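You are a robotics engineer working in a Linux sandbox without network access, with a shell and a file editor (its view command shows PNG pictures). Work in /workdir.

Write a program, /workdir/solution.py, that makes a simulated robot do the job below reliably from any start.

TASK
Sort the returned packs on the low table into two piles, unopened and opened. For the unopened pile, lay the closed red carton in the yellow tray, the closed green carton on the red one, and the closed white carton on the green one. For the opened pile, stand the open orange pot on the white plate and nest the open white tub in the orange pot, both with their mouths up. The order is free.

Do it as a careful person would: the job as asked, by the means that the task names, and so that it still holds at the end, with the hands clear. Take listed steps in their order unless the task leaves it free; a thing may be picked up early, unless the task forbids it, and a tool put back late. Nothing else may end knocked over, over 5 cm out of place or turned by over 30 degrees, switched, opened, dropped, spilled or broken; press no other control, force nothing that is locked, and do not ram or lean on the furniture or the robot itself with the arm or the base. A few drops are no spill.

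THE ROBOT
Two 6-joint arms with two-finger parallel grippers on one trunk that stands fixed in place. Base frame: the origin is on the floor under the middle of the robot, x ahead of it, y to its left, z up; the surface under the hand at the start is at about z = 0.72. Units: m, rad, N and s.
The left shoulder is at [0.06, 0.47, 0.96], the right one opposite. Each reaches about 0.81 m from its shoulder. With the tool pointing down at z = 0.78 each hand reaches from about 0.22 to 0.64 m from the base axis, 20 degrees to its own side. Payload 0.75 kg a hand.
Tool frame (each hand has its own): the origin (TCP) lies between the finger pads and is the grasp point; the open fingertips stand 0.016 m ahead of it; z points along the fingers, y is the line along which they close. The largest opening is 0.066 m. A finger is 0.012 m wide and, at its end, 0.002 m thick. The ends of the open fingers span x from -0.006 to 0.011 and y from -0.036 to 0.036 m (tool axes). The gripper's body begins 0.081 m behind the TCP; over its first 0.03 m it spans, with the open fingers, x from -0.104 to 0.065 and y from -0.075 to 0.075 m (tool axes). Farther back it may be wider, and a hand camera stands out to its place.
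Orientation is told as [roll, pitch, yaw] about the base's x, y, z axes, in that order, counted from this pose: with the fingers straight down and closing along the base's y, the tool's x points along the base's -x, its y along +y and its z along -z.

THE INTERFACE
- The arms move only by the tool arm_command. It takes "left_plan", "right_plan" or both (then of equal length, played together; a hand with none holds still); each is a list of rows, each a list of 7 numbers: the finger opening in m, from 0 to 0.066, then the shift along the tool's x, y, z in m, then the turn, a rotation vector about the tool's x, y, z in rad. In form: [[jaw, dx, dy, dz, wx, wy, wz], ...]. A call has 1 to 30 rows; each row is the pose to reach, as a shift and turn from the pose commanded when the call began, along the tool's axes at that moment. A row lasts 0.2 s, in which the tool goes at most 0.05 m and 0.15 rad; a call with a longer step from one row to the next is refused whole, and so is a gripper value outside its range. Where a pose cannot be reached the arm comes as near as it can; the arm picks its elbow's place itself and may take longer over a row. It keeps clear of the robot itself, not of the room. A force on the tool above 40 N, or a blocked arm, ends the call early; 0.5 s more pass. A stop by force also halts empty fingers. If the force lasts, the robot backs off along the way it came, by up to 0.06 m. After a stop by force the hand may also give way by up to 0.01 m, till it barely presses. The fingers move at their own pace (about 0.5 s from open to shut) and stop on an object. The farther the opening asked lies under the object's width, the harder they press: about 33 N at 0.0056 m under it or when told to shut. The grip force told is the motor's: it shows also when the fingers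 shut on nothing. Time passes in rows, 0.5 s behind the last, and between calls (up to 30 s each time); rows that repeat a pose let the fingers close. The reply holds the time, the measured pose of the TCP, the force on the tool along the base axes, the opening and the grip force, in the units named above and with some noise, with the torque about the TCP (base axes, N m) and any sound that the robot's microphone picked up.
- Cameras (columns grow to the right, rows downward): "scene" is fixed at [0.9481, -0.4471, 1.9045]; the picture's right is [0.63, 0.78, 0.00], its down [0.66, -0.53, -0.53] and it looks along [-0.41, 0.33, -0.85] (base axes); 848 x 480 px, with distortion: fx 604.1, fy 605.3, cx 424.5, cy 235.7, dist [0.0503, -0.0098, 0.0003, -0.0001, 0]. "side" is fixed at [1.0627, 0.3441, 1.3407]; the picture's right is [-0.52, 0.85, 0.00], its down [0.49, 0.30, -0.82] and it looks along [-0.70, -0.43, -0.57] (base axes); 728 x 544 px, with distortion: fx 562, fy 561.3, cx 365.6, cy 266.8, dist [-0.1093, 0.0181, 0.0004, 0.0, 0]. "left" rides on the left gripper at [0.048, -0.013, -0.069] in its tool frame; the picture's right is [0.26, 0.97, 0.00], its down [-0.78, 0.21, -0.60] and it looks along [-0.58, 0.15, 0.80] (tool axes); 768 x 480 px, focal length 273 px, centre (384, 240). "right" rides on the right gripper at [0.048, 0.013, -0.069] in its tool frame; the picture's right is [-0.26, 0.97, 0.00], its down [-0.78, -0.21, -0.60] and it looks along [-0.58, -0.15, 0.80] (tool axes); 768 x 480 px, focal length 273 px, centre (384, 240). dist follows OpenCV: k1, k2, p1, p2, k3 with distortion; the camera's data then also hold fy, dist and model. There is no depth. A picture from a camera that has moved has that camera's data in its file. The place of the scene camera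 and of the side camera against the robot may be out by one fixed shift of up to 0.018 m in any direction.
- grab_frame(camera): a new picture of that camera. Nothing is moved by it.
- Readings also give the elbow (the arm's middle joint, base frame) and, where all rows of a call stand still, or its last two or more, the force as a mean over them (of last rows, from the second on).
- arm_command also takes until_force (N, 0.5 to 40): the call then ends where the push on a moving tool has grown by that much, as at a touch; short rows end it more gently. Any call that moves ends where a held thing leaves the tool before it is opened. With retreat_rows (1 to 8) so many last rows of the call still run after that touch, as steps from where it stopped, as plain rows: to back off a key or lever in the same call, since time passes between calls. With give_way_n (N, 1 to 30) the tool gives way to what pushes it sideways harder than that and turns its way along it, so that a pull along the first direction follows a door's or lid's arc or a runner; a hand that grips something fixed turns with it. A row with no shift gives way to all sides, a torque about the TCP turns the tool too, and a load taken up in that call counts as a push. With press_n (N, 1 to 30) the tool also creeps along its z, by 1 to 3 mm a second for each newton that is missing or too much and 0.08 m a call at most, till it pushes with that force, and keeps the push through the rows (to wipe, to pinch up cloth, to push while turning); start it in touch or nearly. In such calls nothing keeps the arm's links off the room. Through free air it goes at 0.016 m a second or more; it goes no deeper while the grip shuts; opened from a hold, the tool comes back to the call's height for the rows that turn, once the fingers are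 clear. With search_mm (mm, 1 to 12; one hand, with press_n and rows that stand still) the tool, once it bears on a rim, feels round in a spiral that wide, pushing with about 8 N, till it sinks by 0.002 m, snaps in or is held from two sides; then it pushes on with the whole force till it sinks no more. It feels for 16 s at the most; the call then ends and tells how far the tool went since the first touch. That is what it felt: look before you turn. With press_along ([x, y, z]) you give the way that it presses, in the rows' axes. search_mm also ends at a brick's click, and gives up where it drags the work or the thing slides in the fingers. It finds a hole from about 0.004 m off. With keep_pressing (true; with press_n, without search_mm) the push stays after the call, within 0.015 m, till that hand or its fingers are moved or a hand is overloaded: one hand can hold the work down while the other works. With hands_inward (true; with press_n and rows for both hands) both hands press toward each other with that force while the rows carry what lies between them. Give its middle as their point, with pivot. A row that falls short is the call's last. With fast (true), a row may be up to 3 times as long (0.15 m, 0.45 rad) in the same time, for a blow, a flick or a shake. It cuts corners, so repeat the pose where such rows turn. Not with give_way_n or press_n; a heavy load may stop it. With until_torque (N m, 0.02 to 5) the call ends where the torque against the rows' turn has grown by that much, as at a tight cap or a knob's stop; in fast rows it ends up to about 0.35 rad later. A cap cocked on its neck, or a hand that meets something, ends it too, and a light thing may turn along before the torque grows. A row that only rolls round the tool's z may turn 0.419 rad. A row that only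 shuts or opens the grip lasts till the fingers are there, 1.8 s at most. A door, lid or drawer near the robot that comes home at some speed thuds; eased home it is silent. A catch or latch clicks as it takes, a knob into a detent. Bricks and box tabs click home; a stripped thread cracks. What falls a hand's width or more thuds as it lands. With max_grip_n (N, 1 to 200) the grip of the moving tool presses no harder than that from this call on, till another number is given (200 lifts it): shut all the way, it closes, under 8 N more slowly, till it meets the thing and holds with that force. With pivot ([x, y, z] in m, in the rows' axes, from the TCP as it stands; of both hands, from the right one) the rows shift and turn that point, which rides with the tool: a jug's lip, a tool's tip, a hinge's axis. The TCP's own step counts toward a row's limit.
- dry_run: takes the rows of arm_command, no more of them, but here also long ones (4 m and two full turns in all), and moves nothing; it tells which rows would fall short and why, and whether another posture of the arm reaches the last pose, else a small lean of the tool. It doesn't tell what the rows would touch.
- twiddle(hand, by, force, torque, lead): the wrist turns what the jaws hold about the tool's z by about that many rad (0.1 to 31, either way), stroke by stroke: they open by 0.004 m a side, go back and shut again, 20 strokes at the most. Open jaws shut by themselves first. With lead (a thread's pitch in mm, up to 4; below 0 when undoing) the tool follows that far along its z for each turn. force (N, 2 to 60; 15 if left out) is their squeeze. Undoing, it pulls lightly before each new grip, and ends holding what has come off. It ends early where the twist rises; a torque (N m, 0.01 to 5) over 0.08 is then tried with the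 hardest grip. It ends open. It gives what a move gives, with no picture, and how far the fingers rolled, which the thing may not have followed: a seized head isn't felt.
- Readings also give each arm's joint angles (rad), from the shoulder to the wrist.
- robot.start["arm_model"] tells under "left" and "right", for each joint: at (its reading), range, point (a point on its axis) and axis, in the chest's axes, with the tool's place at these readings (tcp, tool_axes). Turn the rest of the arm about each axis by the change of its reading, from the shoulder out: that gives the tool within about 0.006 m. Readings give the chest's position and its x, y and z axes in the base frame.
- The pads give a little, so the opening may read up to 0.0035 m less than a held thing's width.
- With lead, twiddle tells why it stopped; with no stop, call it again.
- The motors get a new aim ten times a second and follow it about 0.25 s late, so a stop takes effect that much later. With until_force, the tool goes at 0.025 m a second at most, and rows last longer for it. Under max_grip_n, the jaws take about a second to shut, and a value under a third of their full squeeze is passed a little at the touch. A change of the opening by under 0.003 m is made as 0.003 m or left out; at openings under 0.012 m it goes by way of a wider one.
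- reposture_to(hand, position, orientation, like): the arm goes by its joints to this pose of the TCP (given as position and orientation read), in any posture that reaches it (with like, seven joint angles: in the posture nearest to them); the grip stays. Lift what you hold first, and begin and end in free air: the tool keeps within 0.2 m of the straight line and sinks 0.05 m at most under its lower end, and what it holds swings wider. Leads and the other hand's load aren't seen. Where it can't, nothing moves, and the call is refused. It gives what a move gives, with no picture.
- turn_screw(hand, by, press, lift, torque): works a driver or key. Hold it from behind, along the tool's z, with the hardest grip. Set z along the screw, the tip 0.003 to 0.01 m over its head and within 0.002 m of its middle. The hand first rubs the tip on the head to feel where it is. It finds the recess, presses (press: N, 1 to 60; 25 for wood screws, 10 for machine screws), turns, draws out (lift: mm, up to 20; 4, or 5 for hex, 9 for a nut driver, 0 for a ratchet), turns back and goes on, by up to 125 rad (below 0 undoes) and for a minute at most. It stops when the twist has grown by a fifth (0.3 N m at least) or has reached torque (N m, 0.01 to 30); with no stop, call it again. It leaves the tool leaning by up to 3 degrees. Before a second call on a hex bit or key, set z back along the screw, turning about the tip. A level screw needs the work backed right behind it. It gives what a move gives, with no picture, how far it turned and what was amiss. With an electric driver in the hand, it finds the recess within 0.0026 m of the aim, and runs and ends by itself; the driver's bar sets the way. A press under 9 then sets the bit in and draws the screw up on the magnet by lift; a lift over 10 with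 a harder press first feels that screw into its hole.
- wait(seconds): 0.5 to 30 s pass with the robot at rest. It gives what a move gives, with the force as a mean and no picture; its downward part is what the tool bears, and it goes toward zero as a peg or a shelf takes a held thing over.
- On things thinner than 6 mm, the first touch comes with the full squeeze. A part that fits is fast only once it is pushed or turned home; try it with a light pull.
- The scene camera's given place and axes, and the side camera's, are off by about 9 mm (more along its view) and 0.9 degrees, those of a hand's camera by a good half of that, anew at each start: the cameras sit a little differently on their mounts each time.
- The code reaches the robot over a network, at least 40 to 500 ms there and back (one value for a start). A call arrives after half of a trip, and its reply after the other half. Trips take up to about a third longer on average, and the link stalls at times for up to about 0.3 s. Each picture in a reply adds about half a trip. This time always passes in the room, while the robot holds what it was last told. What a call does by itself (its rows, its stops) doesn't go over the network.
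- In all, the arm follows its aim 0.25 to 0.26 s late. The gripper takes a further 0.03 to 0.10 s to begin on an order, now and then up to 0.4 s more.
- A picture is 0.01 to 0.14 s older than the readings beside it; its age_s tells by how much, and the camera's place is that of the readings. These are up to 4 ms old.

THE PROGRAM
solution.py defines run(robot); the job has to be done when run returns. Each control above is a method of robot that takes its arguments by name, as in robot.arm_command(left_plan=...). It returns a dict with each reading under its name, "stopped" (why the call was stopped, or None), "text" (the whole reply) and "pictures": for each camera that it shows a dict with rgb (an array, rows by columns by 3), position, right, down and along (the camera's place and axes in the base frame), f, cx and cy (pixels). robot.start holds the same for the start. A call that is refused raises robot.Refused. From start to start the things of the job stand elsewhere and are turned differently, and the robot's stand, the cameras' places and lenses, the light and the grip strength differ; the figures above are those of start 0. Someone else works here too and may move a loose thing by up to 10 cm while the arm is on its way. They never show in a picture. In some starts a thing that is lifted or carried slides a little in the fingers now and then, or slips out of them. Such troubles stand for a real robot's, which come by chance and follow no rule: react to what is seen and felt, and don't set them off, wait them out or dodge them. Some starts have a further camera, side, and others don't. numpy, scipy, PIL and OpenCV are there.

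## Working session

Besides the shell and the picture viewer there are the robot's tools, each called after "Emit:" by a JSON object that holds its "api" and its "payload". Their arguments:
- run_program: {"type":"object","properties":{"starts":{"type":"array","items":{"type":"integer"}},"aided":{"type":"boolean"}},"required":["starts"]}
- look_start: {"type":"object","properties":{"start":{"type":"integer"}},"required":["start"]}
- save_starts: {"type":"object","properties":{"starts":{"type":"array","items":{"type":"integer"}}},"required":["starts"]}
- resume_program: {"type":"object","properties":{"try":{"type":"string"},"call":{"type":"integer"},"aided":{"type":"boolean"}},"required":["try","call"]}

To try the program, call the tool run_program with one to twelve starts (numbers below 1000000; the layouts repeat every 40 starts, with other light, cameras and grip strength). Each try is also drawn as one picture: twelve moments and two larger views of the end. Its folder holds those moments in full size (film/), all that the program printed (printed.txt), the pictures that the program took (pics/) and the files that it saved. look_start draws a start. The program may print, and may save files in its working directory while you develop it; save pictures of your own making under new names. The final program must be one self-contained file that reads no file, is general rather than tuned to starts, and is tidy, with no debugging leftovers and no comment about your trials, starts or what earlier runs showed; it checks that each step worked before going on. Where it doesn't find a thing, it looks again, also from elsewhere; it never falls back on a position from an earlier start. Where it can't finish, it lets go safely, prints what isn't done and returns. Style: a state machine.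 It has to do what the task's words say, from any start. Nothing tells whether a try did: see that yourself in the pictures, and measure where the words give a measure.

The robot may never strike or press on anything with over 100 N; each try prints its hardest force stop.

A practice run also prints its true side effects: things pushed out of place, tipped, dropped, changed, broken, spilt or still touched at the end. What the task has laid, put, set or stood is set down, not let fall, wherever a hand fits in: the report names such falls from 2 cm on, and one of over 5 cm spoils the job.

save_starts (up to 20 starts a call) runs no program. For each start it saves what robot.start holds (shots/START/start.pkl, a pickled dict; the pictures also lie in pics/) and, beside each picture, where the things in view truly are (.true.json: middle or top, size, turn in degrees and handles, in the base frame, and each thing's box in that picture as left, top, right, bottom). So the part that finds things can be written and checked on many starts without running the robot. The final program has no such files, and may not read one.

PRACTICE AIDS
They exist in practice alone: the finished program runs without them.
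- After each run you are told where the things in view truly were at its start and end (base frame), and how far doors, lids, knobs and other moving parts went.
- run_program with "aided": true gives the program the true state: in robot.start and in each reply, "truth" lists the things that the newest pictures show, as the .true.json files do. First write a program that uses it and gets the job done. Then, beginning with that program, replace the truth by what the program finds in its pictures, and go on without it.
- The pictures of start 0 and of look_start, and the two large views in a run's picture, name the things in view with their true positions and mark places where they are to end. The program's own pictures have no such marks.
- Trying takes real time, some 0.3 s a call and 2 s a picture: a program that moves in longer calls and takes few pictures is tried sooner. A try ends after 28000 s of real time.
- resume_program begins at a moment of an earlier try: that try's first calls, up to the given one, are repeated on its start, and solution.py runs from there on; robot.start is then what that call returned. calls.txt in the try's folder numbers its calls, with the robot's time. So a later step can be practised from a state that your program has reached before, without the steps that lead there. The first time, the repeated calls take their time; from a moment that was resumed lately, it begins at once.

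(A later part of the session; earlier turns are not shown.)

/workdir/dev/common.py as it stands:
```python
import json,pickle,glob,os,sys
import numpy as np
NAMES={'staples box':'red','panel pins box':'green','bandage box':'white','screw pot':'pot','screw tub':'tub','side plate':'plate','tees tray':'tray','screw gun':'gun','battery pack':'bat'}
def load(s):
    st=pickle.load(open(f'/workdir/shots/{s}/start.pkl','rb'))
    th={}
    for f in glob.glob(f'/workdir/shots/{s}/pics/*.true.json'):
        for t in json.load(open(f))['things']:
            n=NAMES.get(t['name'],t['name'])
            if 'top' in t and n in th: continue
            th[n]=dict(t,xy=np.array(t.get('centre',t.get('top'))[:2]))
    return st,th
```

```bash
cd /workdir; cut -c1-220 runs/005_start31/log.txt | sed -n 1,400p | grep -v '^\S* *\S* *#' | head -170; cat dev/t11.py; cat dev/dbg.py
```

```text
[  2 0s] SURVEY (real 3)
[  5 5s]   jaw 0.030 gap 0.0300
[  7 7s]   jaw 0.066 gap 0.0660
[ 10 11s]   jaw 0.030 gap 0.0300
[ 12 14s]   jaw 0.066 gap 0.0660
[ 13 14s]   #1 scene: 
[ 13 14s]   find tray (0.87, array([567.5,  79.6, 720. ]), 0.045)
[ 13 14s]   find pot (0.8, array([ 351.5, -132.1,  720. ]), 0.06)
[ 13 14s]   find red (0.82, array([389.5, 153.1, 720. ]), 0.03)
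[ 13 14s]   find green (0.89, array([299.3,  -6.6, 720. ]), 0.04)
[ 13 14s]   find plate (0.99, array([ 531.2, -149.6,  720. ]), 0.02)
[ 13 14s]   find tub (0.91, array([ 309.2, -266.9,  720. ]), 0.07)
[ 13 14s]   find white (0.89, array([426.1,  45.6, 720. ]), 0.06)
[ 13 14s]   #2 scene: tra 0.87/1.0 pot 0.78/1.0 red 0.82/1.0[7,-14,,0] gre 0.89/1.0[10,-14,,0] pla 0.98/1.0[9,-11,,0] tub 0.89/1.0[11,-13,,0] whi 0.89/1.0[7,-14,,0]
[ 14 14s]   #3 left: tra 0.76/1.0 pot 0.82/1.0 red 0.85/1.0[3,-2,0] gre 0.81/1.0[4,-2,0] pla 0.99/0.3[4,1,0] tub 0.94/0.8[5,0,0] whi 0.88/1.0[4,-2,0]
[ 15 14s]   #4 right: tra 0.84/0.6 pot 0.91/0.4 pla 0.99/0.8[2,-1,0] tub 0.97/0.3[2,0,0] whi 0.92/0.7[2,-2,0]
[ 16 14s]   #5 side: tra 0.71/1.0 pot 0.83/1.0 red 0.86/1.0[3,-2,0] gre 0.93/1.0[3,-2,0] pla 0.99/1.0[2,-1,0] tub 0.88/1.0[2,0,0] whi 0.94/1.0[3,-2,0]
[ 16 14s]   drill (array([301.4, 345.4]), 96)
[ 16 14s] REVIEW (real 61)
[ 19 43s]   #6 scene: tra 0.87/1.0 pot 0.78/1.0 red 0.81/1.0[2,-3,0] gre 0.89/1.0[3,-1,0] pla 0.98/1.0 tub 0.90/1.0[2,0,0] whi 0.92/1.0[2,-2,0]
[ 20 43s]   #7 side: tra 0.66/1.0 pot 0.83/1.0 red 0.87/1.0[3,-2,0] gre 0.93/1.0[3,-2,0] pla 0.99/1.0 tub 0.88/1.0[2,0,0] whi 0.95/1.0[2,-2,0]
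[ 21 43s]   #8 left: tra 0.73/1.0 pot 0.79/0.4 red 0.83/0.9[1,-1,0] pla 0.90/0.9 tub 0.92/0.2[2,1,0] whi 0.91/0.9[1,-1,0]
[ 22 43s]   #9 right: tra 0.76/1.0 pot 0.75/1.0 gre 0.87/0.7[2,-1,0] pla 0.97/1.0 tub 0.93/0.7[1,1,0] whi 0.94/0.7[0,-1,0]
[ 22 43s]   drill (array([300.7, 345.8]), 97)
[ 22 43s] CHOOSE (real 89)
[ 22 43s]   MOVE pot->plate right lean 5 skew 0 at [ 34.3 -34.3  48. ] jaw 0.028 slant 0.0 price 0.0/0.0
[ 22 43s] APPROACH (real 91) err [ 1.6  2.  -4.1 -0.6 -0.8  1.8]
[ 23 54s]   jaw 0.028 gap 0.0280
[ 25 57s]   #10 right: tra 0.67/0.3[-1,-3,0] pot 0.92/0.8 gre 0.82/0.7[2,-1,0] pla 0.99/0.6[-1,0,0] tub 0.99/0.2[1,1,0]
[ 27 60s]   #11 right: tra 0.76/0.3[-1,-3,0] pot 0.94/0.6 gre 0.70/0.8[2,-1,0] pla 0.99/0.7[-1,0,0]
[ 30 65s]   settle off 1.0
[ 31 65s]   #12 right: tra 0.78/0.4[-1,-3,0] pot 0.90/0.5 gre 0.64/0.3[2,-1,0] pla 0.99/0.6[-1,-1,0]
[ 31 65s] GRASP (real 115) err [ 0.6 -0.2 -3.4 -0.6 -0.7  2.1]
[ 40 79s]   feel short 0.0 left [ 0.3 -1.2 -0.1  0.1  0.   0. ]
[ 41 79s]   #13 right: tra 0.84/0.4[-1,-3,0] pot 0.93/0.4 pla 0.98/0.5[-1,-1,0]
[ 42 82s]   jaw 0.000 gap 0.0022
[ 42 82s] LIFT (real 135) err [ 0.6 -0.4 -2.8 -0.6 -0.6  2. ]
[ 43 83s]   settle off 2.0
[ 44 83s]   #14 right: pla 0.99/0.2[-1,-1,0] pot* 0.79/0.3
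[ 44 83s]   held 0.79 gap 0.0018 vs plan [-0.9  3.4 -1.4  1.2  0.1 -0.5] tilt 1.2
[ 44 83s] CARRY (real 140) err [ 0.7 -0.3 -2.8 -0.6 -0.6  2. ]
[ 47 88s]   #15 right: pla 0.99/0.4[-1,-1,0] pot* 0.79/0.3
[ 48 88s]   #16 right: pla 1.00/0.4[-1,-1,0] pot* 0.82/0.3
[ 48 88s]   held 0.82 gap 0.0018 vs plan [-0.2  3.1 -1.9  2.1 -0.2 -0.5] tilt 0.9
[ 49 92s] ALIGN (real 157) err [ 0.7 -0.8 -3.6 -0.8 -0.3  2. ]
[ 51 95s]   settle off 1.0
[ 52 95s]   #17 right: pla 1.00/0.2[0,-1,0] pot* 0.69/0.3
[ 52 95s]   held 0.69 gap 0.0018 vs plan [-0.5  3.  -1.4  1.5 -0.5 -0.5] tilt 0.6
[ 53 95s]   #18 right: pla 1.00/0.2[0,-1,0] pot* 0.69/0.3
[ 54 95s]   #19 scene: tra 0.83/1.0[-1,-3,0] red 0.82/1.0[-1,-1,0] gre 0.87/1.0[1,0,0] pla 0.98/0.7[-1,0,0] tub 0.93/0.3[0,0,0] whi 0.91/1.0[-1,-1,0] pot* 0.76/0.6
[ 58 103s]   settle off 0.3
[ 59 103s]   #20 right: pla 0.98/0.2[-1,0,0] pot* 0.74/0.4
[ 59 103s]   held 0.74 gap 0.0018 vs plan [-3.8  2.2  0.   1.1  0.3 -0.6] tilt 0.1
[ 60 103s]   #21 right: pla 0.99/0.2[-1,0,0] pot* 0.77/0.4
[ 61 103s]   #22 scene: tra 0.85/1.0[-1,-3,0] red 0.80/1.0[-1,-1,0] gre 0.89/1.0[1,0,0] pla 0.98/0.7[-1,1,0] tub 0.92/0.4[0,0,0] whi 0.92/1.0[-1,-1,0] pot* 0.82/0.6
[ 61 103s] SET_DOWN (real 188) err [ 1.7 -0.3 -6.3 -1.1  0.2  1.9]
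[ 71 121s]   feel short 14.6 left [ -4.1  -1.5 -14.6  -0.6   1.1   0. ]
[ 71 121s] TROUBLE Trouble('the orange pot met something 0.015 m over its place')
[ 71 121s] RECOVER (real 217) err [ 1.7 -0.3 -6.3 -1.2  0.2  1.9]
[ 73 123s]   #23 scene: tra 0.85/1.0[-1,-3,0] red 0.81/1.0[-1,-2,0] gre 0.89/1.0[1,-1,0] pla 0.98/0.7[-1,0,0] tub 0.92/0.3[0,0,0] whi 0.92/1.0[-1,-1,0] pot* 0.80/0.5
[ 74 123s]   #24 side: tra 0.66/1.0[0,-3,0] red 0.86/1.0[0,-2,0] gre 0.91/1.0[1,-1,0] pla 0.99/0.9[0,0,0] tub 0.89/1.0[1,0,0] whi 0.94/1.0[0,-1,0] pot* 0.54/0.9
[ 75 123s]   #25 left: tra 0.69/1.0[0,-4,0] red 0.80/0.9[0,-2,0] pla 0.91/0.7[0,0,0] tub 0.86/0.3[1,0,1] whi 0.91/0.9[0,-2,0] pot* 0.76/1.0
[ 76 123s]   #26 right: pla 0.83/0.2[0,0,0] pot* 0.68/0.4
[ 76 123s] CARRY (real 233) err [-0.2 -1.3 -9.4 -1.5 -0.3  2.1]
[ 78 130s]   #27 right: pla 0.98/0.4[0,0,0] pot* 0.63/0.4
[ 79 130s]   #28 right: pla 0.99/0.4[0,0,0] pot* 0.61/0.4
[ 79 130s]   held 0.61 gap 0.0018 vs plan [-2.   2.4  2.8  0.9  0.3 -0.8] tilt 0.3
[ 80 134s] ALIGN (real 246) err [ 0.  -0.2 -7.4 -1.4 -0.5  2.1]
[ 83 138s]   settle off 1.1
[ 84 138s]   #29 right: pla 0.99/0.2[0,0,0] pot* 0.70/0.4
[ 84 138s]   held 0.70 gap 0.0018 vs plan [-2.5  2.3  2.2  0.7  1.  -0.8] tilt 0.6
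[ 85 138s]   #30 right: pla 1.00/0.2[0,0,0] pot* 0.69/0.4
[ 86 138s]   #31 scene: tra 0.85/1.0[0,-4,0] red 0.80/1.0[0,-2,0] gre 0.88/1.0[1,-1,0] pla 0.98/0.7[0,0,0] tub 0.93/0.3[1,-1,1] whi 0.93/1.0[-1,-2,0] pot* 0.81/0.6
[ 86 138s] SET_DOWN (real 258) err [ 0.6 -0.9 -7.4 -1.3 -0.4  2.1]
[ 90 148s] REPLY clock: 147.5 | left_position: [0.3426, 0.547, 1.1168] | left_orientation: [-0.028, -0.384, -1.208] | left_ft_force: [0.1, -0.3, -0.6] | left_ft_torque: [0.03, -0.01, -0.02] | left_finger_gap: 0.066 | lef
[ 90 148s] TROUBLE Trouble('the right arm stopped: stopped in row 5 (right hand): the force on the tool passed its limit at 40 N (the readings are from after the stop); the commanded pose is now the measured one')
[ 90 148s] RECOVER (real 268) err [-0.1 -1.4 -7.3 -1.  -0.1  2.2]
[ 92 150s]   #32 scene: tra 0.84/1.0[0,-4,0] red 0.79/1.0[-1,-2,0] gre 0.89/1.0[1,-1,0] pla 0.98/0.7[0,0,0] tub 0.93/0.3[1,-1,1] whi 0.92/1.0[-1,-2,0] pot* 0.62/0.5
[ 93 150s]   #33 side: tra 0.67/1.0[0,-4,0] red 0.86/1.0[0,-2,0] gre 0.91/1.0[1,-1,0] pla 0.99/0.8[0,0,0] tub 0.89/1.0[1,-1,1] whi 0.94/1.0[0,-2,0] pot* 0.31/0.9
[ 94 150s]   #34 left: tra 0.70/1.0[0,-4,0] red 0.84/0.9[0,-2,0] pla 0.92/0.7[0,0,0] tub 0.90/0.3[1,-1,1] whi 0.92/0.9[0,-2,0] pot* 0.70/1.0
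[ 95 150s]   #35 right: pla 0.99/0.2[0,0,0] pot* 0.65/0.4
[ 95 150s] CARRY (real 283) err [ 0.6 -1.  -8.3 -1.4 -0.5  2.1]
[ 97 157s]   #36 right: pla 0.99/0.4[0,0,0] pot* 0.65/0.4
[ 98 157s]   #37 right: pla 0.99/0.4[0,0,0] pot* 0.66/0.4
[ 98 157s]   held 0.66 gap 0.0018 vs plan [-2.4  2.1  2.4  1.2  1.  -0.6] tilt 0.8
[ 99 161s] ALIGN (real 296) err [ 0.1 -0.3 -7.  -1.3 -0.5  2.1]
[101 164s]   settle off 0.9
[102 164s]   held 0.67 gap 0.0018 vs plan [-2.8  2.2  2.4  0.9  1.  -0.7] tilt 0.1
[104 164s] SET_DOWN (real 306) err [ 0.5 -0.6 -6.7 -1.2 -0.4  2.1]
[114 181s]   feel short 11.5 left [ -4.   -0.7 -11.5  -0.7   0.7   0.3]
[114 181s] RELEASE (real 330) err [ 0.4 -0.6 -6.7 -1.3 -0.4  2.1]
[115 183s]   jaw 0.016 gap 0.0158
[117 185s]   settle off 2.9
[119 190s]   jaw 0.066 gap 0.0660
[120 190s] REVIEW (real 341) err [-1.2 -0.8 -1.8 -0.6 -0.3  2.1]
[125 194s]   drill (array([297.2, 346.9]), 96)
[125 194s] CHOOSE (real 357) err [ 0.1 -0.7 -3.9 -0.6 -0.8  1.8]
[125 194s]   MOVE tub->pot right lean 5 skew 0 at [ 30.1 -30.1  64. ] jaw 0.028 slant 0.0 price 0.0/0.1
[125 194s] APPROACH (real 358) err [ 0.1 -0.7 -3.9 -0.6 -0.8  1.8]
[126 204s]   jaw 0.028 gap 0.0280
[132 213s]   settle off 0.6
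[133 213s] GRASP (real 378) err [-0.4 -1.  -1.8 -0.5 -0.4  2.2]
[142 226s]   feel short 0.0 left [ 0.6 -0.2  0.1 -0.2 -0.1 -0.5]
[144 229s]   jaw 0.000 gap 0.0037
[144 229s] LIFT (real 398) err [-0.4 -1.  -1.6 -0.6 -0.2  2.3]
[145 230s]   settle off 0.8
[146 230s]   held 0.94 gap 0.0035 vs plan [-0.6  1.3  0.7  1.4  1.9 -0. ] tilt 2.1
[146 230s] CARRY (real 402) err [-0.4 -1.  -1.8 -0.6 -0.2  2.3]
[150 237s]   held 0.95 gap 0.0035 vs plan [-0.3  1.4  0.1  1.7  2.7 -0. ] tilt 1.2
[151 241s] ALIGN (real 422) err [-0.4  1.  -2.3 -1.1  0.2  2. ]
[157 249s]   settle off 2.5
[158 249s]   held 0.96 gap 0.0035 vs plan [-0.2  1.2  0.2  2.   2.7 -0. ] tilt 0.9
[159 249s] SET_DOWN (real 437) err [-0.4  0.1 -2.4 -1.1  0.2  2. ]
[162 255s]   feel short 87.3 left [ -6.3  -0.8 -87.3   1.2  -1.6   0.8]
[162 255s] TROUBLE Trouble('the white tub met something 0.087 m over its place')
[162 255s] RECOVER (real 445) err [-0.4  0.1 -2.4 -1.1  0.2  2. ]
[167 256s] CARRY (real 459) err [-1.2  0.1 -1.9 -0.7 -0.1  2. ]
[168 262s] TROUBLE Trouble('the right arm stopped: out of reach')
[168 262s] RECOVER (real 464) err [-1.5 -0.1 -1.5 -0.2  0.3  1.9]
[172 262s] CARRY (real 475) err [-2.  -0.6 -1.  -0.5  0.1  1.7]
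[175 269s]   held 0.91 gap 0.0035 vs plan [0.5 2.5 0.  1.5 3.3 0. ] tilt 1.8
[176 273s] ALIGN (real 488) err [-1.   0.6 -1.9 -0.9 -0.1  1.9]
[178 276s]   settle off 1.0
[179 276s]   held 0.94 gap 0.0030 vs plan [0.4 2.2 0.3 1.7 2.9 0.1] tilt 0.6
[180 276s] SET_DOWN (real 497) err [-1.1 -0.1 -2.4 -0.9 -0.1  1.9]
[201 307s]   feel short 0.0 left [-1.1 -0.5 -3.3 -0.1  0.4 -0. ]
[201 307s] RELEASE (real 546) err [-1.2 -0.2 -2.4 -0.9 -0.1  2. ]
[202 310s]   jaw 0.016 gap 0.0160
[204 312s]   settle off 2.3
[206 317s]   jaw 0.066 gap 0.0655
[207 317s] REVIEW (real 560) err [-1.   0.  -1.8 -0.9  0.   1.7]
[212 322s]   drill (array([297. , 345.7]), 96)
[212 322s] CHOOSE (real 577) err [-0.3 -0.9 -3.6 -0.5 -0.6  1.7]
[212 322s]   MOVE red->tray left lean 15 skew 0 at [ 0.  0. 18.] jaw 0.066 slant 0.0 price 0.1/1.0
[212 322s] APPROACH (real 580) err [ 0.1 -3.3  4.1 -2.  -1.8 -1.4]
[213 333s]   jaw 0.066 gap 0.0660
[219 345s]   settle off 1.1
[223 345s]   LOSE red
[223 345s] TROUBLE Trouble("the red carton isn't where it was")
[223 345s] RECOVER (real 614) err [-3.2 -1.1 -0.3 -0.9  2.2  0.2]
[224 352s] REVIEW (real 617) err [-3.2 -1.1 -0.3 -1.   2.3 -0. ]
[230 358s]   find red (0.79, array([427.3, 237. , 720. ]), 0.03)
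[230 358s]   drill (array([296.7, 345.5]), 96)
[230 358s] CHOOSE (real 639) err [-0.2 -3.7  3.4 -2.2 -1.4 -1.4]
[230 358s]   MOVE red->tray left lean 20 skew 0 at [ 0.  0. 18.] jaw 0.066 slant 0.0 price 0.2/0.9
[230 358s] APPROACH (real 642) err [-0.2 -3.7  3.4 -2.2 -1.4 -1.4]
[231 372s]   jaw 0.066 gap 0.0660
[237 383s]   settle off 1.1
[238 383s] GRASP (real 668) err [-3.7 -1.3 -0.  -1.2  2.1  0.5]
[247 396s]   feel short 0.0 left [-1.5  0.3  1.  -0.1  0.1 -0.1]
[249 399s]   jaw 0.000 gap 0.0442
[249 399s] LIFT (real 687) err [-3.9 -1.   0.4 -1.2  2.   0.7]
[251 402s]   settle off 1.2
[252 402s]   held 0.99 gap 0.0442 vs plan [-1.4  0.1 -0.9 -0.1 -0.4 -0.1] tilt 0.8
[252 402s] CARRY (real 693) err [-3.8 -1.2  0.1 -1.2  2.   0.6]
[256 410s]   held 0.97 gap 0.0442 vs plan [-1.7  0.3  2.9 -1.1 -1.1  0. ] tilt 1.3
[258 415s] ALIGN (real 716) err [-1.   0.8 -3.7 -0.9  1.2  0.1]
[263 422s]   settle off 0.7
[264 422s]   held 0.95 gap 0.0442 vs plan [-1.6  0.5  2.9 -0.6 -0.9 -0.1] tilt 0.5
[265 422s] SET_DOWN (real 732) err [-0.9  2.1 -3.1 -1.   1.5  0.1]
[280 452s]   feel short 37.6 left [ -3.7  -6.2 -37.5  18.1  -8.  -24. ]
[280 452s] TROUBLE Trouble('the red carton met something 0.038 m over its place')
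[280 452s] RECOVER (real 780) err [-1.7  1.7 -3.5 -1.   1.2  0.3]
[280 452s] TROUBLE Refused('row 10 steps farther than a row can; nothing moved')
[280 452s] RECOVER (real 781) err [-1.7  1.7 -3.5 -1.   1.2  0.3]
[284 452s] CARRY (real 793) err [-0.4  0.6 -1.1 -1.   1.1  0.2]
[284 452s] TROUBLE Refused('row 9 steps farther than a row can; nothing moved')
[284 452s] RECOVER (real 796) err [-0.4  0.6 -1.1 -1.   1.1  0.2]
[288 452s] CARRY (real 809) err [-0.6  0.6 -0.9 -0.9  1.   0.2]
[288 452s] TROUBLE Refused('row 9 steps farther than a row can; nothing moved')
from dbg import *
from PIL import Image
R='/workdir/runs/005_start31/pics/'
def pic(f):
    j=json.load(open(f.replace('.png','.json'))); j['rgb']=np.array(Image.open(f).convert('RGB')); return j
st,_=load(31); ims=[]
for h,fs in (('right',(('000',.066),('051',.028),('055',.0018),('073',.0018))),('left',(('000',.066),('006',.03)))):
    nominal=inverse(rpose(st,h))@camera_pose(st['pictures'][h]); M=calibrate_mount([(st['pictures'][h],.066)],nominal)
    for f,g in fs:
        v=View(pic(R+f'{f}_{h}.png'),np.eye(4),M,g); T=[]
        if g<.01:
            th=Thing('pot',SHAPES['pot'],np.eye(4)); G=make_pose((0,-.0485,.048),turn([0,-np.radians(5),0])@TOOL_DOWN)@make_pose(-GRIP_POINT); th.pose=inverse(G)
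            doubt=block_diag(spread(1e-5,1e-5,1e-5,1e-5),spread(0.004,0.004,0.1,0.1)); res=[]
            for slip in SLIPS:
                pose=nudged(make_pose(GRIP_POINT),slip)@make_pose(-GRIP_POINT)@th.pose; v.carrier=np.eye(4)
                (t,),_=fit(v,[th.at(pose)],[v.carrier,pose],doubt,[],(32,20,12,7,4,2)); b,s=support(v,t,[]); res.append((np.sqrt(s)*(b-.3),b,s,t))
            res.sort(key=lambda r:-r[0]); T=[res[0][3]]
            for r in res[:6]: print(f,round(r[1],2),round(r[2],2),mmdeg(difference(inverse(r[3].pose),G)))
        ims.append(draw(v,T,f))
mont(ims,3,640)
from common import *
from sol import *
np.set_printoptions(precision=1,suppress=True,linewidth=220)
R0=np.diag([-1.,1,-1])
def rpose(r,h): return make_pose(r[h+'_position'],Rotation.from_euler('xyz',r[h+'_orientation']).as_matrix()@R0)
def tposes(th): return {n:Thing(n,SHAPES[n],upright(*th[n]['xy'],0.72,np.radians(th[n]['yaw']+(90 if n=='tray' else 0)))) for n in SHAPES if n in th}
def draw(view,poses,text='',k=1):
    im=(255*(view.rgb[:,:,::-1]/255)**0.75).astype(np.uint8).copy(); c=view.clear()<.5; im[c,0]=np.minimum(255,im[c,0].astype(int)+40)
    im=cv2.resize(im,None,fx=k,fy=k,interpolation=cv2.INTER_CUBIC)
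    for n in poses:
        o=outline_of(view,n,poses)
        for u,kd in zip(o.pixels,o.kinds): cv2.circle(im,tuple((((u+.5)*k-.5)*16).astype(int)),16,[(255,0,255),(255,255,0),(255,0,0)][kd],-1,cv2.LINE_AA,4)
    cv2.putText(im,text,(5,im.shape[0]-8),0,0.7,(0,255,255),2); return im
def mont(ims,cols,w,out='/tmp/a.jpg'):
    ims=[cv2.resize(i,(w,w*5//8),interpolation=cv2.INTER_AREA) for i in ims]
    while len(ims)%cols: ims.append(ims[0]*0)
    cv2.imwrite(out,np.vstack([np.hstack(ims[i:i+cols]) for i in range(0,len(ims),cols)]))
def mmdeg(d): return np.r_[d[:3]*1e3,np.degrees(d[3:])]
```

```bash
cd /workdir/dev; export OMP_NUM_THREADS=1 OPENBLAS_NUM_THREADS=1; ls ../runs/005_start31 | grep -v dbg_; ls ../runs/005_start31/pics | grep png | head -70 | tr '\n' ' '; sed -n 38,75p ../runs/005_start31/calls.txt | cut -c1-160; cat mp.py mv.py
```

```text
calls.txt
film
film.png
log.txt
moves.pkl
pics
printed.txt
solution.py
000_left.png 000_right.png 000_scene.png 000_side.png 001_left.png 002_right.png 003_left.png 006_left.png 009_right.png 013_right.png 015_scene.png 016_left.png 018_right.png 019_side.png 024_scene.png 025_side.png 026_left.png 027_right.png 031_right.png 034_right.png 039_right.png 051_right.png 055_right.png 059_right.png 060_right.png 065_right.png 066_right.png 067_scene.png 073_right.png 074_right.png 075_scene.png 089_scene.png 090_side.png 091_left.png 092_right.png 095_right.png 096_right.png 102_right.png 103_right.png 104_scene.png 111_scene.png 112_side.png 113_left.png 114_right.png 116_right.png 117_right.png 122_right.png 123_right.png 124_scene.png 142_right.png 144_scene.png 145_side.png 146_left.png 147_right.png 151_right.png 153_right.png 156_right.png 167_right.png 171_right.png 174_right.png 175_right.png 184_right.png 185_right.png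 190_scene.png 191_side.png 192_left.png 193_right.png 195_scene.png 196_side.png 197_left.png 38 75.9 s arm_command
39 77.4 s arm_command
40 78.7 s arm_command
41 79.1 s grab_frame
42 81.7 s arm_command
43 83.2 s arm_command
44 83.6 s grab_frame
45 85.8 s arm_command
46 88.3 s arm_command
47 88.6 s grab_frame
48 89.5 s grab_frame
49 92.3 s arm_command
50 93.6 s arm_command
51 94.9 s arm_command
52 95.3 s grab_frame
53 96.1 s grab_frame
54 97.0 s grab_frame
55 99.2 s arm_command
56 100.5 s arm_command
57 101.8 s arm_command
58 103.1 s arm_command
59 103.5 s grab_frame
60 104.4 s grab_frame
61 105.2 s grab_frame
62 107.6 s arm_command
63 109.3 s arm_command
64 110.8 s arm_command
65 112.3 s arm_command
66 113.6 s arm_command
67 115.1 s arm_command
68 116.6 s arm_command
69 118.1 s arm_command
70 119.6 s arm_command
71 121.3 s arm_command
72 123.0 s arm_command
73 123.4 s grab_frame
74 124.8 s grab_frame
75 126.2 s grab_frame
import sys,cv2,numpy as np,os
# mp.py out width cols files...
out,w,cols=sys.argv[1],int(sys.argv[2]),int(sys.argv[3]); ims=[]
h=w*5//8
for f in sys.argv[4:]:
    im=cv2.resize(cv2.imread(f),(w,h),interpolation=cv2.INTER_AREA)
    cv2.putText(im,os.path.basename(f)[:-4],(5,h-8),0,0.55,(0,255,255),2); ims.append(im)
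while len(ims)%cols: ims.append(ims[0]*0)
cv2.imwrite(out,np.vstack([np.hstack(ims[i:i+cols]) for i in range(0,len(ims),cols)]))
from dbg import *
run,lo,hi=sys.argv[1],int(sys.argv[2]),int(sys.argv[3])
M=pickle.load(open(glob.glob(f'/workdir/runs/{run}*')[0]+'/moves.pkl','rb')); st,_=load(0); K={h:Kinematics(h,st) for h in HANDS}; last={}
np.set_printoptions(precision=0,suppress=True,linewidth=220,formatter={'float':lambda v:f'{v:4.0f}'})
for n,state,h,rows,aim,rd,pose,gap,F,ff in M:
    qa,qr=K[h].joints(aim),K[h].joints(rd)
    if lo<=n<=hi and h in last:
        print(n,state[:4],h[0],f'{rows:2d}','dcmd',(qa-last[h][0])*1e3,'dread',(qr-last[h][1])*1e3,'lead',(qa-qr)*1e3,'xyz',(aim-rd)[:3,3]*1e3,f'z{rd[2,3]*1e3:.1f}',np.array(F))
    last[h]=qa,qr
```

```bash
cd /workdir/dev; export OMP_NUM_THREADS=1 OPENBLAS_NUM_THREADS=1; P=../runs/005_start31/pics; python mp.py /tmp/a.jpg 640 3 $P/051_right.png $P/055_right.png $P/073_right.png $P/067_scene.png $P/090_side.png $P/112_side.png; python mv.py 005 40 116
```

```text
40 gras r  2 dcmd [   2    7   14    6  -13   -0] dread [   5    8   -1   -1  -10    5] lead [   2   10    8   10   -8   -6] xyz [  -4   -1   -6] z779.5 [   4    2    6]
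42 gras r  3 dcmd [   0    0   -0    0    0   -0] dread [  -1    0    4    7   -7    0] lead [   3   10    4    3   -2   -6] xyz [  -3   -1   -5] z778.5 [   8    6    7]
43 lift r  3 dcmd [  -0  -75  -18   -1   57    1] dread [  -0  -37   -9    3   53   -7] lead [   3  -28   -5   -0    2    2] xyz [   3    5   14] z796.6 [  -0   -1  -10]
45 carr r  3 dcmd [  -0  -41  -10   -1   51    1] dread [   0  -42   -6   -1   48    1] lead [   3  -27   -8   -0    4    3] xyz [   3    5   14] z816.3 [  -1   -3  -10]
46 carr r  8 dcmd [ -44  307 -681  -73  398  753] dread [ -40  270 -675  -79  398  755] lead [  -2   11  -14    7    4    1] xyz [   1    2   -2] z865.1 [ -18  -16   -1]
49 carr r  7 dcmd [-186   -6  169   25 -184 -187] dread [-185   -2  147   26 -172 -180] lead [  -3    6    7    6   -7   -7] xyz [  -1   -1   -6] z824.5 [   4    3    5]
50 alig r  2 dcmd [  -0  -35    8   -8   -3   -2] dread [  -3   -1   13    2   -8  -11] lead [   0  -28    3   -5   -2    2] xyz [   3    1   15] z821.3 [  12    9   -4]
51 alig r  2 dcmd [   7   -3  -16   -6   13   13] dread [   3   -1   -6   -7   10    6] lead [   4  -30   -7   -3    0    8] xyz [   4    5   19] z823.5 [  -4   -3   -8]
55 alig r  2 dcmd [   8   -9   16    1   13   23] dread [   7   -5    4   -0    8   22] lead [   5  -33    5   -2    5    9] xyz [   0    3   17] z825.1 [  18   11   -7]
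56 alig r  2 dcmd [   1   -3  -14    7    6   -0] dread [   2   -1   -6    3   18    8] lead [   3  -36   -2    2   -6    1] xyz [   4    5   20] z827.2 [   3    1   -6]
57 alig r  2 dcmd [  -1   -2   17    0  -19  -12] dread [   1   -3    5    1  -18   -9] lead [   1  -35    9    1   -7   -2] xyz [   2    2   17] z827.5 [  18   12   -5]
58 alig r  2 dcmd [  -6    0   -1   -1   14    1] dread [  -3   -1    3    0    3   -1] lead [  -2  -33    6    0    5    0] xyz [   2   -0   16] z827.5 [  18   12   -6]
62 set_ r  2 dcmd [   0   37    4    0  -17    1] dread [  -1   -1    2   -0  -10   -2] lead [  -1    5    8    1   -2    3] xyz [  -2   -2   -5] z827.8 [   5    4    5]
63 set_ r  4 dcmd [   1   11    6    2   -8    8] dread [  -1   11    4    1   -4    6] lead [   1    6    9    1   -6    5] xyz [  -3   -1   -6] z820.8 [   5    2    6]
64 set_ r  3 dcmd [   6    6    5    1  -13   -1] dread [   5    6    4   -1  -10    6] lead [   1    6   10    3   -9   -2] xyz [  -3   -0   -6] z816.4 [   3    0    5]
65 set_ r  3 dcmd [  -7    6    4    1  -12  -10] dread [  -3    9   -1    0   -8   -2] lead [  -3    3   16    4  -14  -10] xyz [  -2   -2   -6] z812.1 [   3    2    4]
66 set_ r  2 dcmd [  -0    2    8    2  -13   -3] dread [  -2    1   11    9  -16  -14] lead [  -1    5   13   -3  -10    2] xyz [  -2   -3   -6] z808.9 [   4    4    4]
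67 set_ r  3 dcmd [   6    8    0  -11   -5   17] dread [   4    3    5  -14  -10   20] lead [   1    9    9   -0   -6   -1] xyz [  -3   -1   -7] z806.0 [   4    2    6]
68 set_ r  3 dcmd [  -6   10  -14   11   -4  -10] dread [  -1    9   -1    9   -1   -8] lead [  -3   10   -3    2   -9   -3] xyz [   2   -1   -4] z801.3 [ -17  -10    5]
69 set_ r  3 dcmd [  -0    7   14   -6  -11    7] dread [  -1    1   -1    0   -7   -1] lead [  -3   15   11   -5  -13    5] xyz [  -2   -4  -11] z801.0 [  -3   -2   10]
70 set_ r  3 dcmd [   1   12    5   -2  -13    6] dread [   0    1    0   -6  -15   10] lead [  -2   26   15   -1  -10    1] xyz [  -5   -5  -18] z800.7 [   4    5   18]
71 set_ r  4 dcmd [   1   17    6    8   -5   -7] dread [  -1   -1    3    3   -6   -2] lead [  -1   44   19    4  -10   -4] xyz [ -10   -6  -29] z800.6 [  -8   -7   22]
72 reco r  4 dcmd [   0  -71  -36    0   95  -13] dread [  -1   -1   -9    1   77  -16] lead [  -0  -26   -9    3    9   -2] xyz [   4    3   17] z802.3 [  -5   -3   -7]
77 carr r  8 dcmd [ 181    8 -199  -10  194  178] dread [ 179  -22 -203   -8  201  169] lead [   2    3   -5    2    2    6] xyz [  -0    2    0] z871.7 [ -16  -15   -4]
80 carr r  7 dcmd [-192   -6  162   22 -160 -185] dread [-187   -5  141   18 -147 -180] lead [  -3    3   16    6  -10    1] xyz [  -2   -2   -5] z833.8 [   6    5    5]
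81 alig r  2 dcmd [  -1  -31   11    2   -6   -3] dread [  -1    0   14    5   -9   -2] lead [  -2  -29   14    2   -8    1] xyz [   2    0   14] z829.6 [  20   13   -3]
82 alig r  2 dcmd [   0    5  -14   -8   12    1] dread [  -0   -1    1   -6    4    0] lead [  -2  -23   -1    1    1    1] xyz [   5    2   18] z829.8 [  -5   -3   -7]
83 alig r  2 dcmd [   0   14   -2    7   -4    2] dread [  -1   -1   -4    6   -3   -2] lead [  -1   -8    1    1    0    5] xyz [   4    2   14] z831.5 [   5    4   -4]
87 set_ r  2 dcmd [   0   69   10   -1   18    7] dread [   0   21    4    0   -3    7] lead [  -2   41    7   -0   21    5] xyz [  -3   -2   -5] z818.9 [   1    0    4]
88 set_ r  3 dcmd [   0   28   -1   -2   24    8] dread [  -0    1    7    0    7   -1] lead [  -1   68   -1   -3   38   14] xyz [   0   -0    0] z815.9 [   6    3    2]
89 set_ r  4 dcmd [   3  113  -36   -7   87   18] dread [   4   31   -6   -4   23   12] lead [  -2  149  -32   -5  102   19] xyz [  -1   -1   -6] z800.5 [   2    1   11]
91 reco r  6 dcmd [  -0 -220   33   12 -135  -39] dread [  -3  -41  -10    6  -25  -19] lead [   2  -30   11    1   -8   -1] xyz [   1    2   13] z825.5 [  22   13   -5]
96 carr r  7 dcmd [ 187   19 -157  -18  159  187] dread [ 191  -24 -126  -25  138  193] lead [  -3   14  -20    8   12   -7] xyz [   1    1   -2] z874.8 [ -15  -15   -3]
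99 carr r  7 dcmd [-199    8  148   36 -153 -209] dread [-199    6  124   39 -137 -214] lead [  -2   15    4    5   -4   -2] xyz [  -2   -2   -9] z835.8 [   6    4    4]
100 alig r  2 dcmd [   9    1   11   -9   -8   13] dread [   3    4   15   -0  -14    4] lead [   3   12    0   -4    1    8] xyz [  -2   -0   -7] z829.1 [ -15  -10    1]
101 alig r  2 dcmd [   1  -35  -16   -5   13    6] dread [   3   -1   -7   -7    9   15] lead [   1  -22   -9   -2    6   -2] xyz [   4    2   15] z831.5 [   6    2   -6]
105 set_ r  2 dcmd [   1   37   16   -1  -17    1] dread [   1   -1    7   -5  -16    3] lead [  -0   16   -0    2    4   -4] xyz [  -2   -1   -9] z830.2 [   3    1    5]
106 set_ r  3 dcmd [  -0   11   -0    8   -2   -1] dread [  -1    7    4    8   -5   -2] lead [   0   20   -4    1    7   -3] xyz [  -3   -1  -10] z825.3 [   5    3    5]
107 set_ r  3 dcmd [   1   10   -0  -10   -6    2] dread [   1   11    1   -4   -1   -0] lead [   1   18   -5   -5    2   -1] xyz [  -1   -1   -9] z819.0 [  -4   -2    4]
108 set_ r  2 dcmd [   1    4    2   -4  -14    3] dread [   2    3    0  -11  -16    6] lead [  -0   20   -3    2    4   -4] xyz [  -2   -1  -10] z817.7 [   5    2    5]
109 set_ r  3 dcmd [  -1    7    5   10   -7   -1] dread [  -0    9    2    7   -1   -1] lead [  -1   17    0    6   -2   -5] xyz [  -2   -1   -9] z812.1 [  -0   -1    4]
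110 set_ r  2 dcmd [  -0    3    7   -6  -16    0] dread [  -0    6    3    1  -19   -1] lead [  -1   15    4   -1    1   -3] xyz [  -3   -3   -9] z808.6 [   6    3    6]
111 set_ r  3 dcmd [   0    4    7   -4   -6    2] dread [   0    1    7   -6   -7    5] lead [  -1   18    4    1    1   -6] xyz [  -4   -3  -11] z806.2 [   7    2    6]
112 set_ r  3 dcmd [   1    9    2    1   -8   -6] dread [  -0    3    1   -3   -5   -2] lead [   0   24    5    5   -2  -10] xyz [  -5   -2  -14] z804.2 [ -14  -10    8]
113 set_ r  3 dcmd [   1   12    4    6  -12    1] dread [  -1    4    1    1  -17   -6] lead [   2   31    7   10    4   -4] xyz [  -9   -2  -19] z801.8 [   7    4   11]
114 set_ r  4 dcmd [   3   14    5   -0   -3   12] dread [  -1    2   -0    3   -4    8] lead [   6   42   12    7    5    1] xyz [ -13   -3  -27] z800.6 [  -8   -8   14]
115 rele r  3 dcmd [   0    0   -0    0    0    0] dread [   7   29    6    7    5    3] lead [  -1   14    5   -0   -1   -2] xyz [  -3   -3   -9] z782.9 [   7    3    5]
116 rele r  2 dcmd [   0  -51    1    0   26    0] dread [   2  -18   12   -1   18    3] lead [  -3  -20   -6    1    7   -5] xyz [   4    1   12] z788.8 [  20   12   -5]
```

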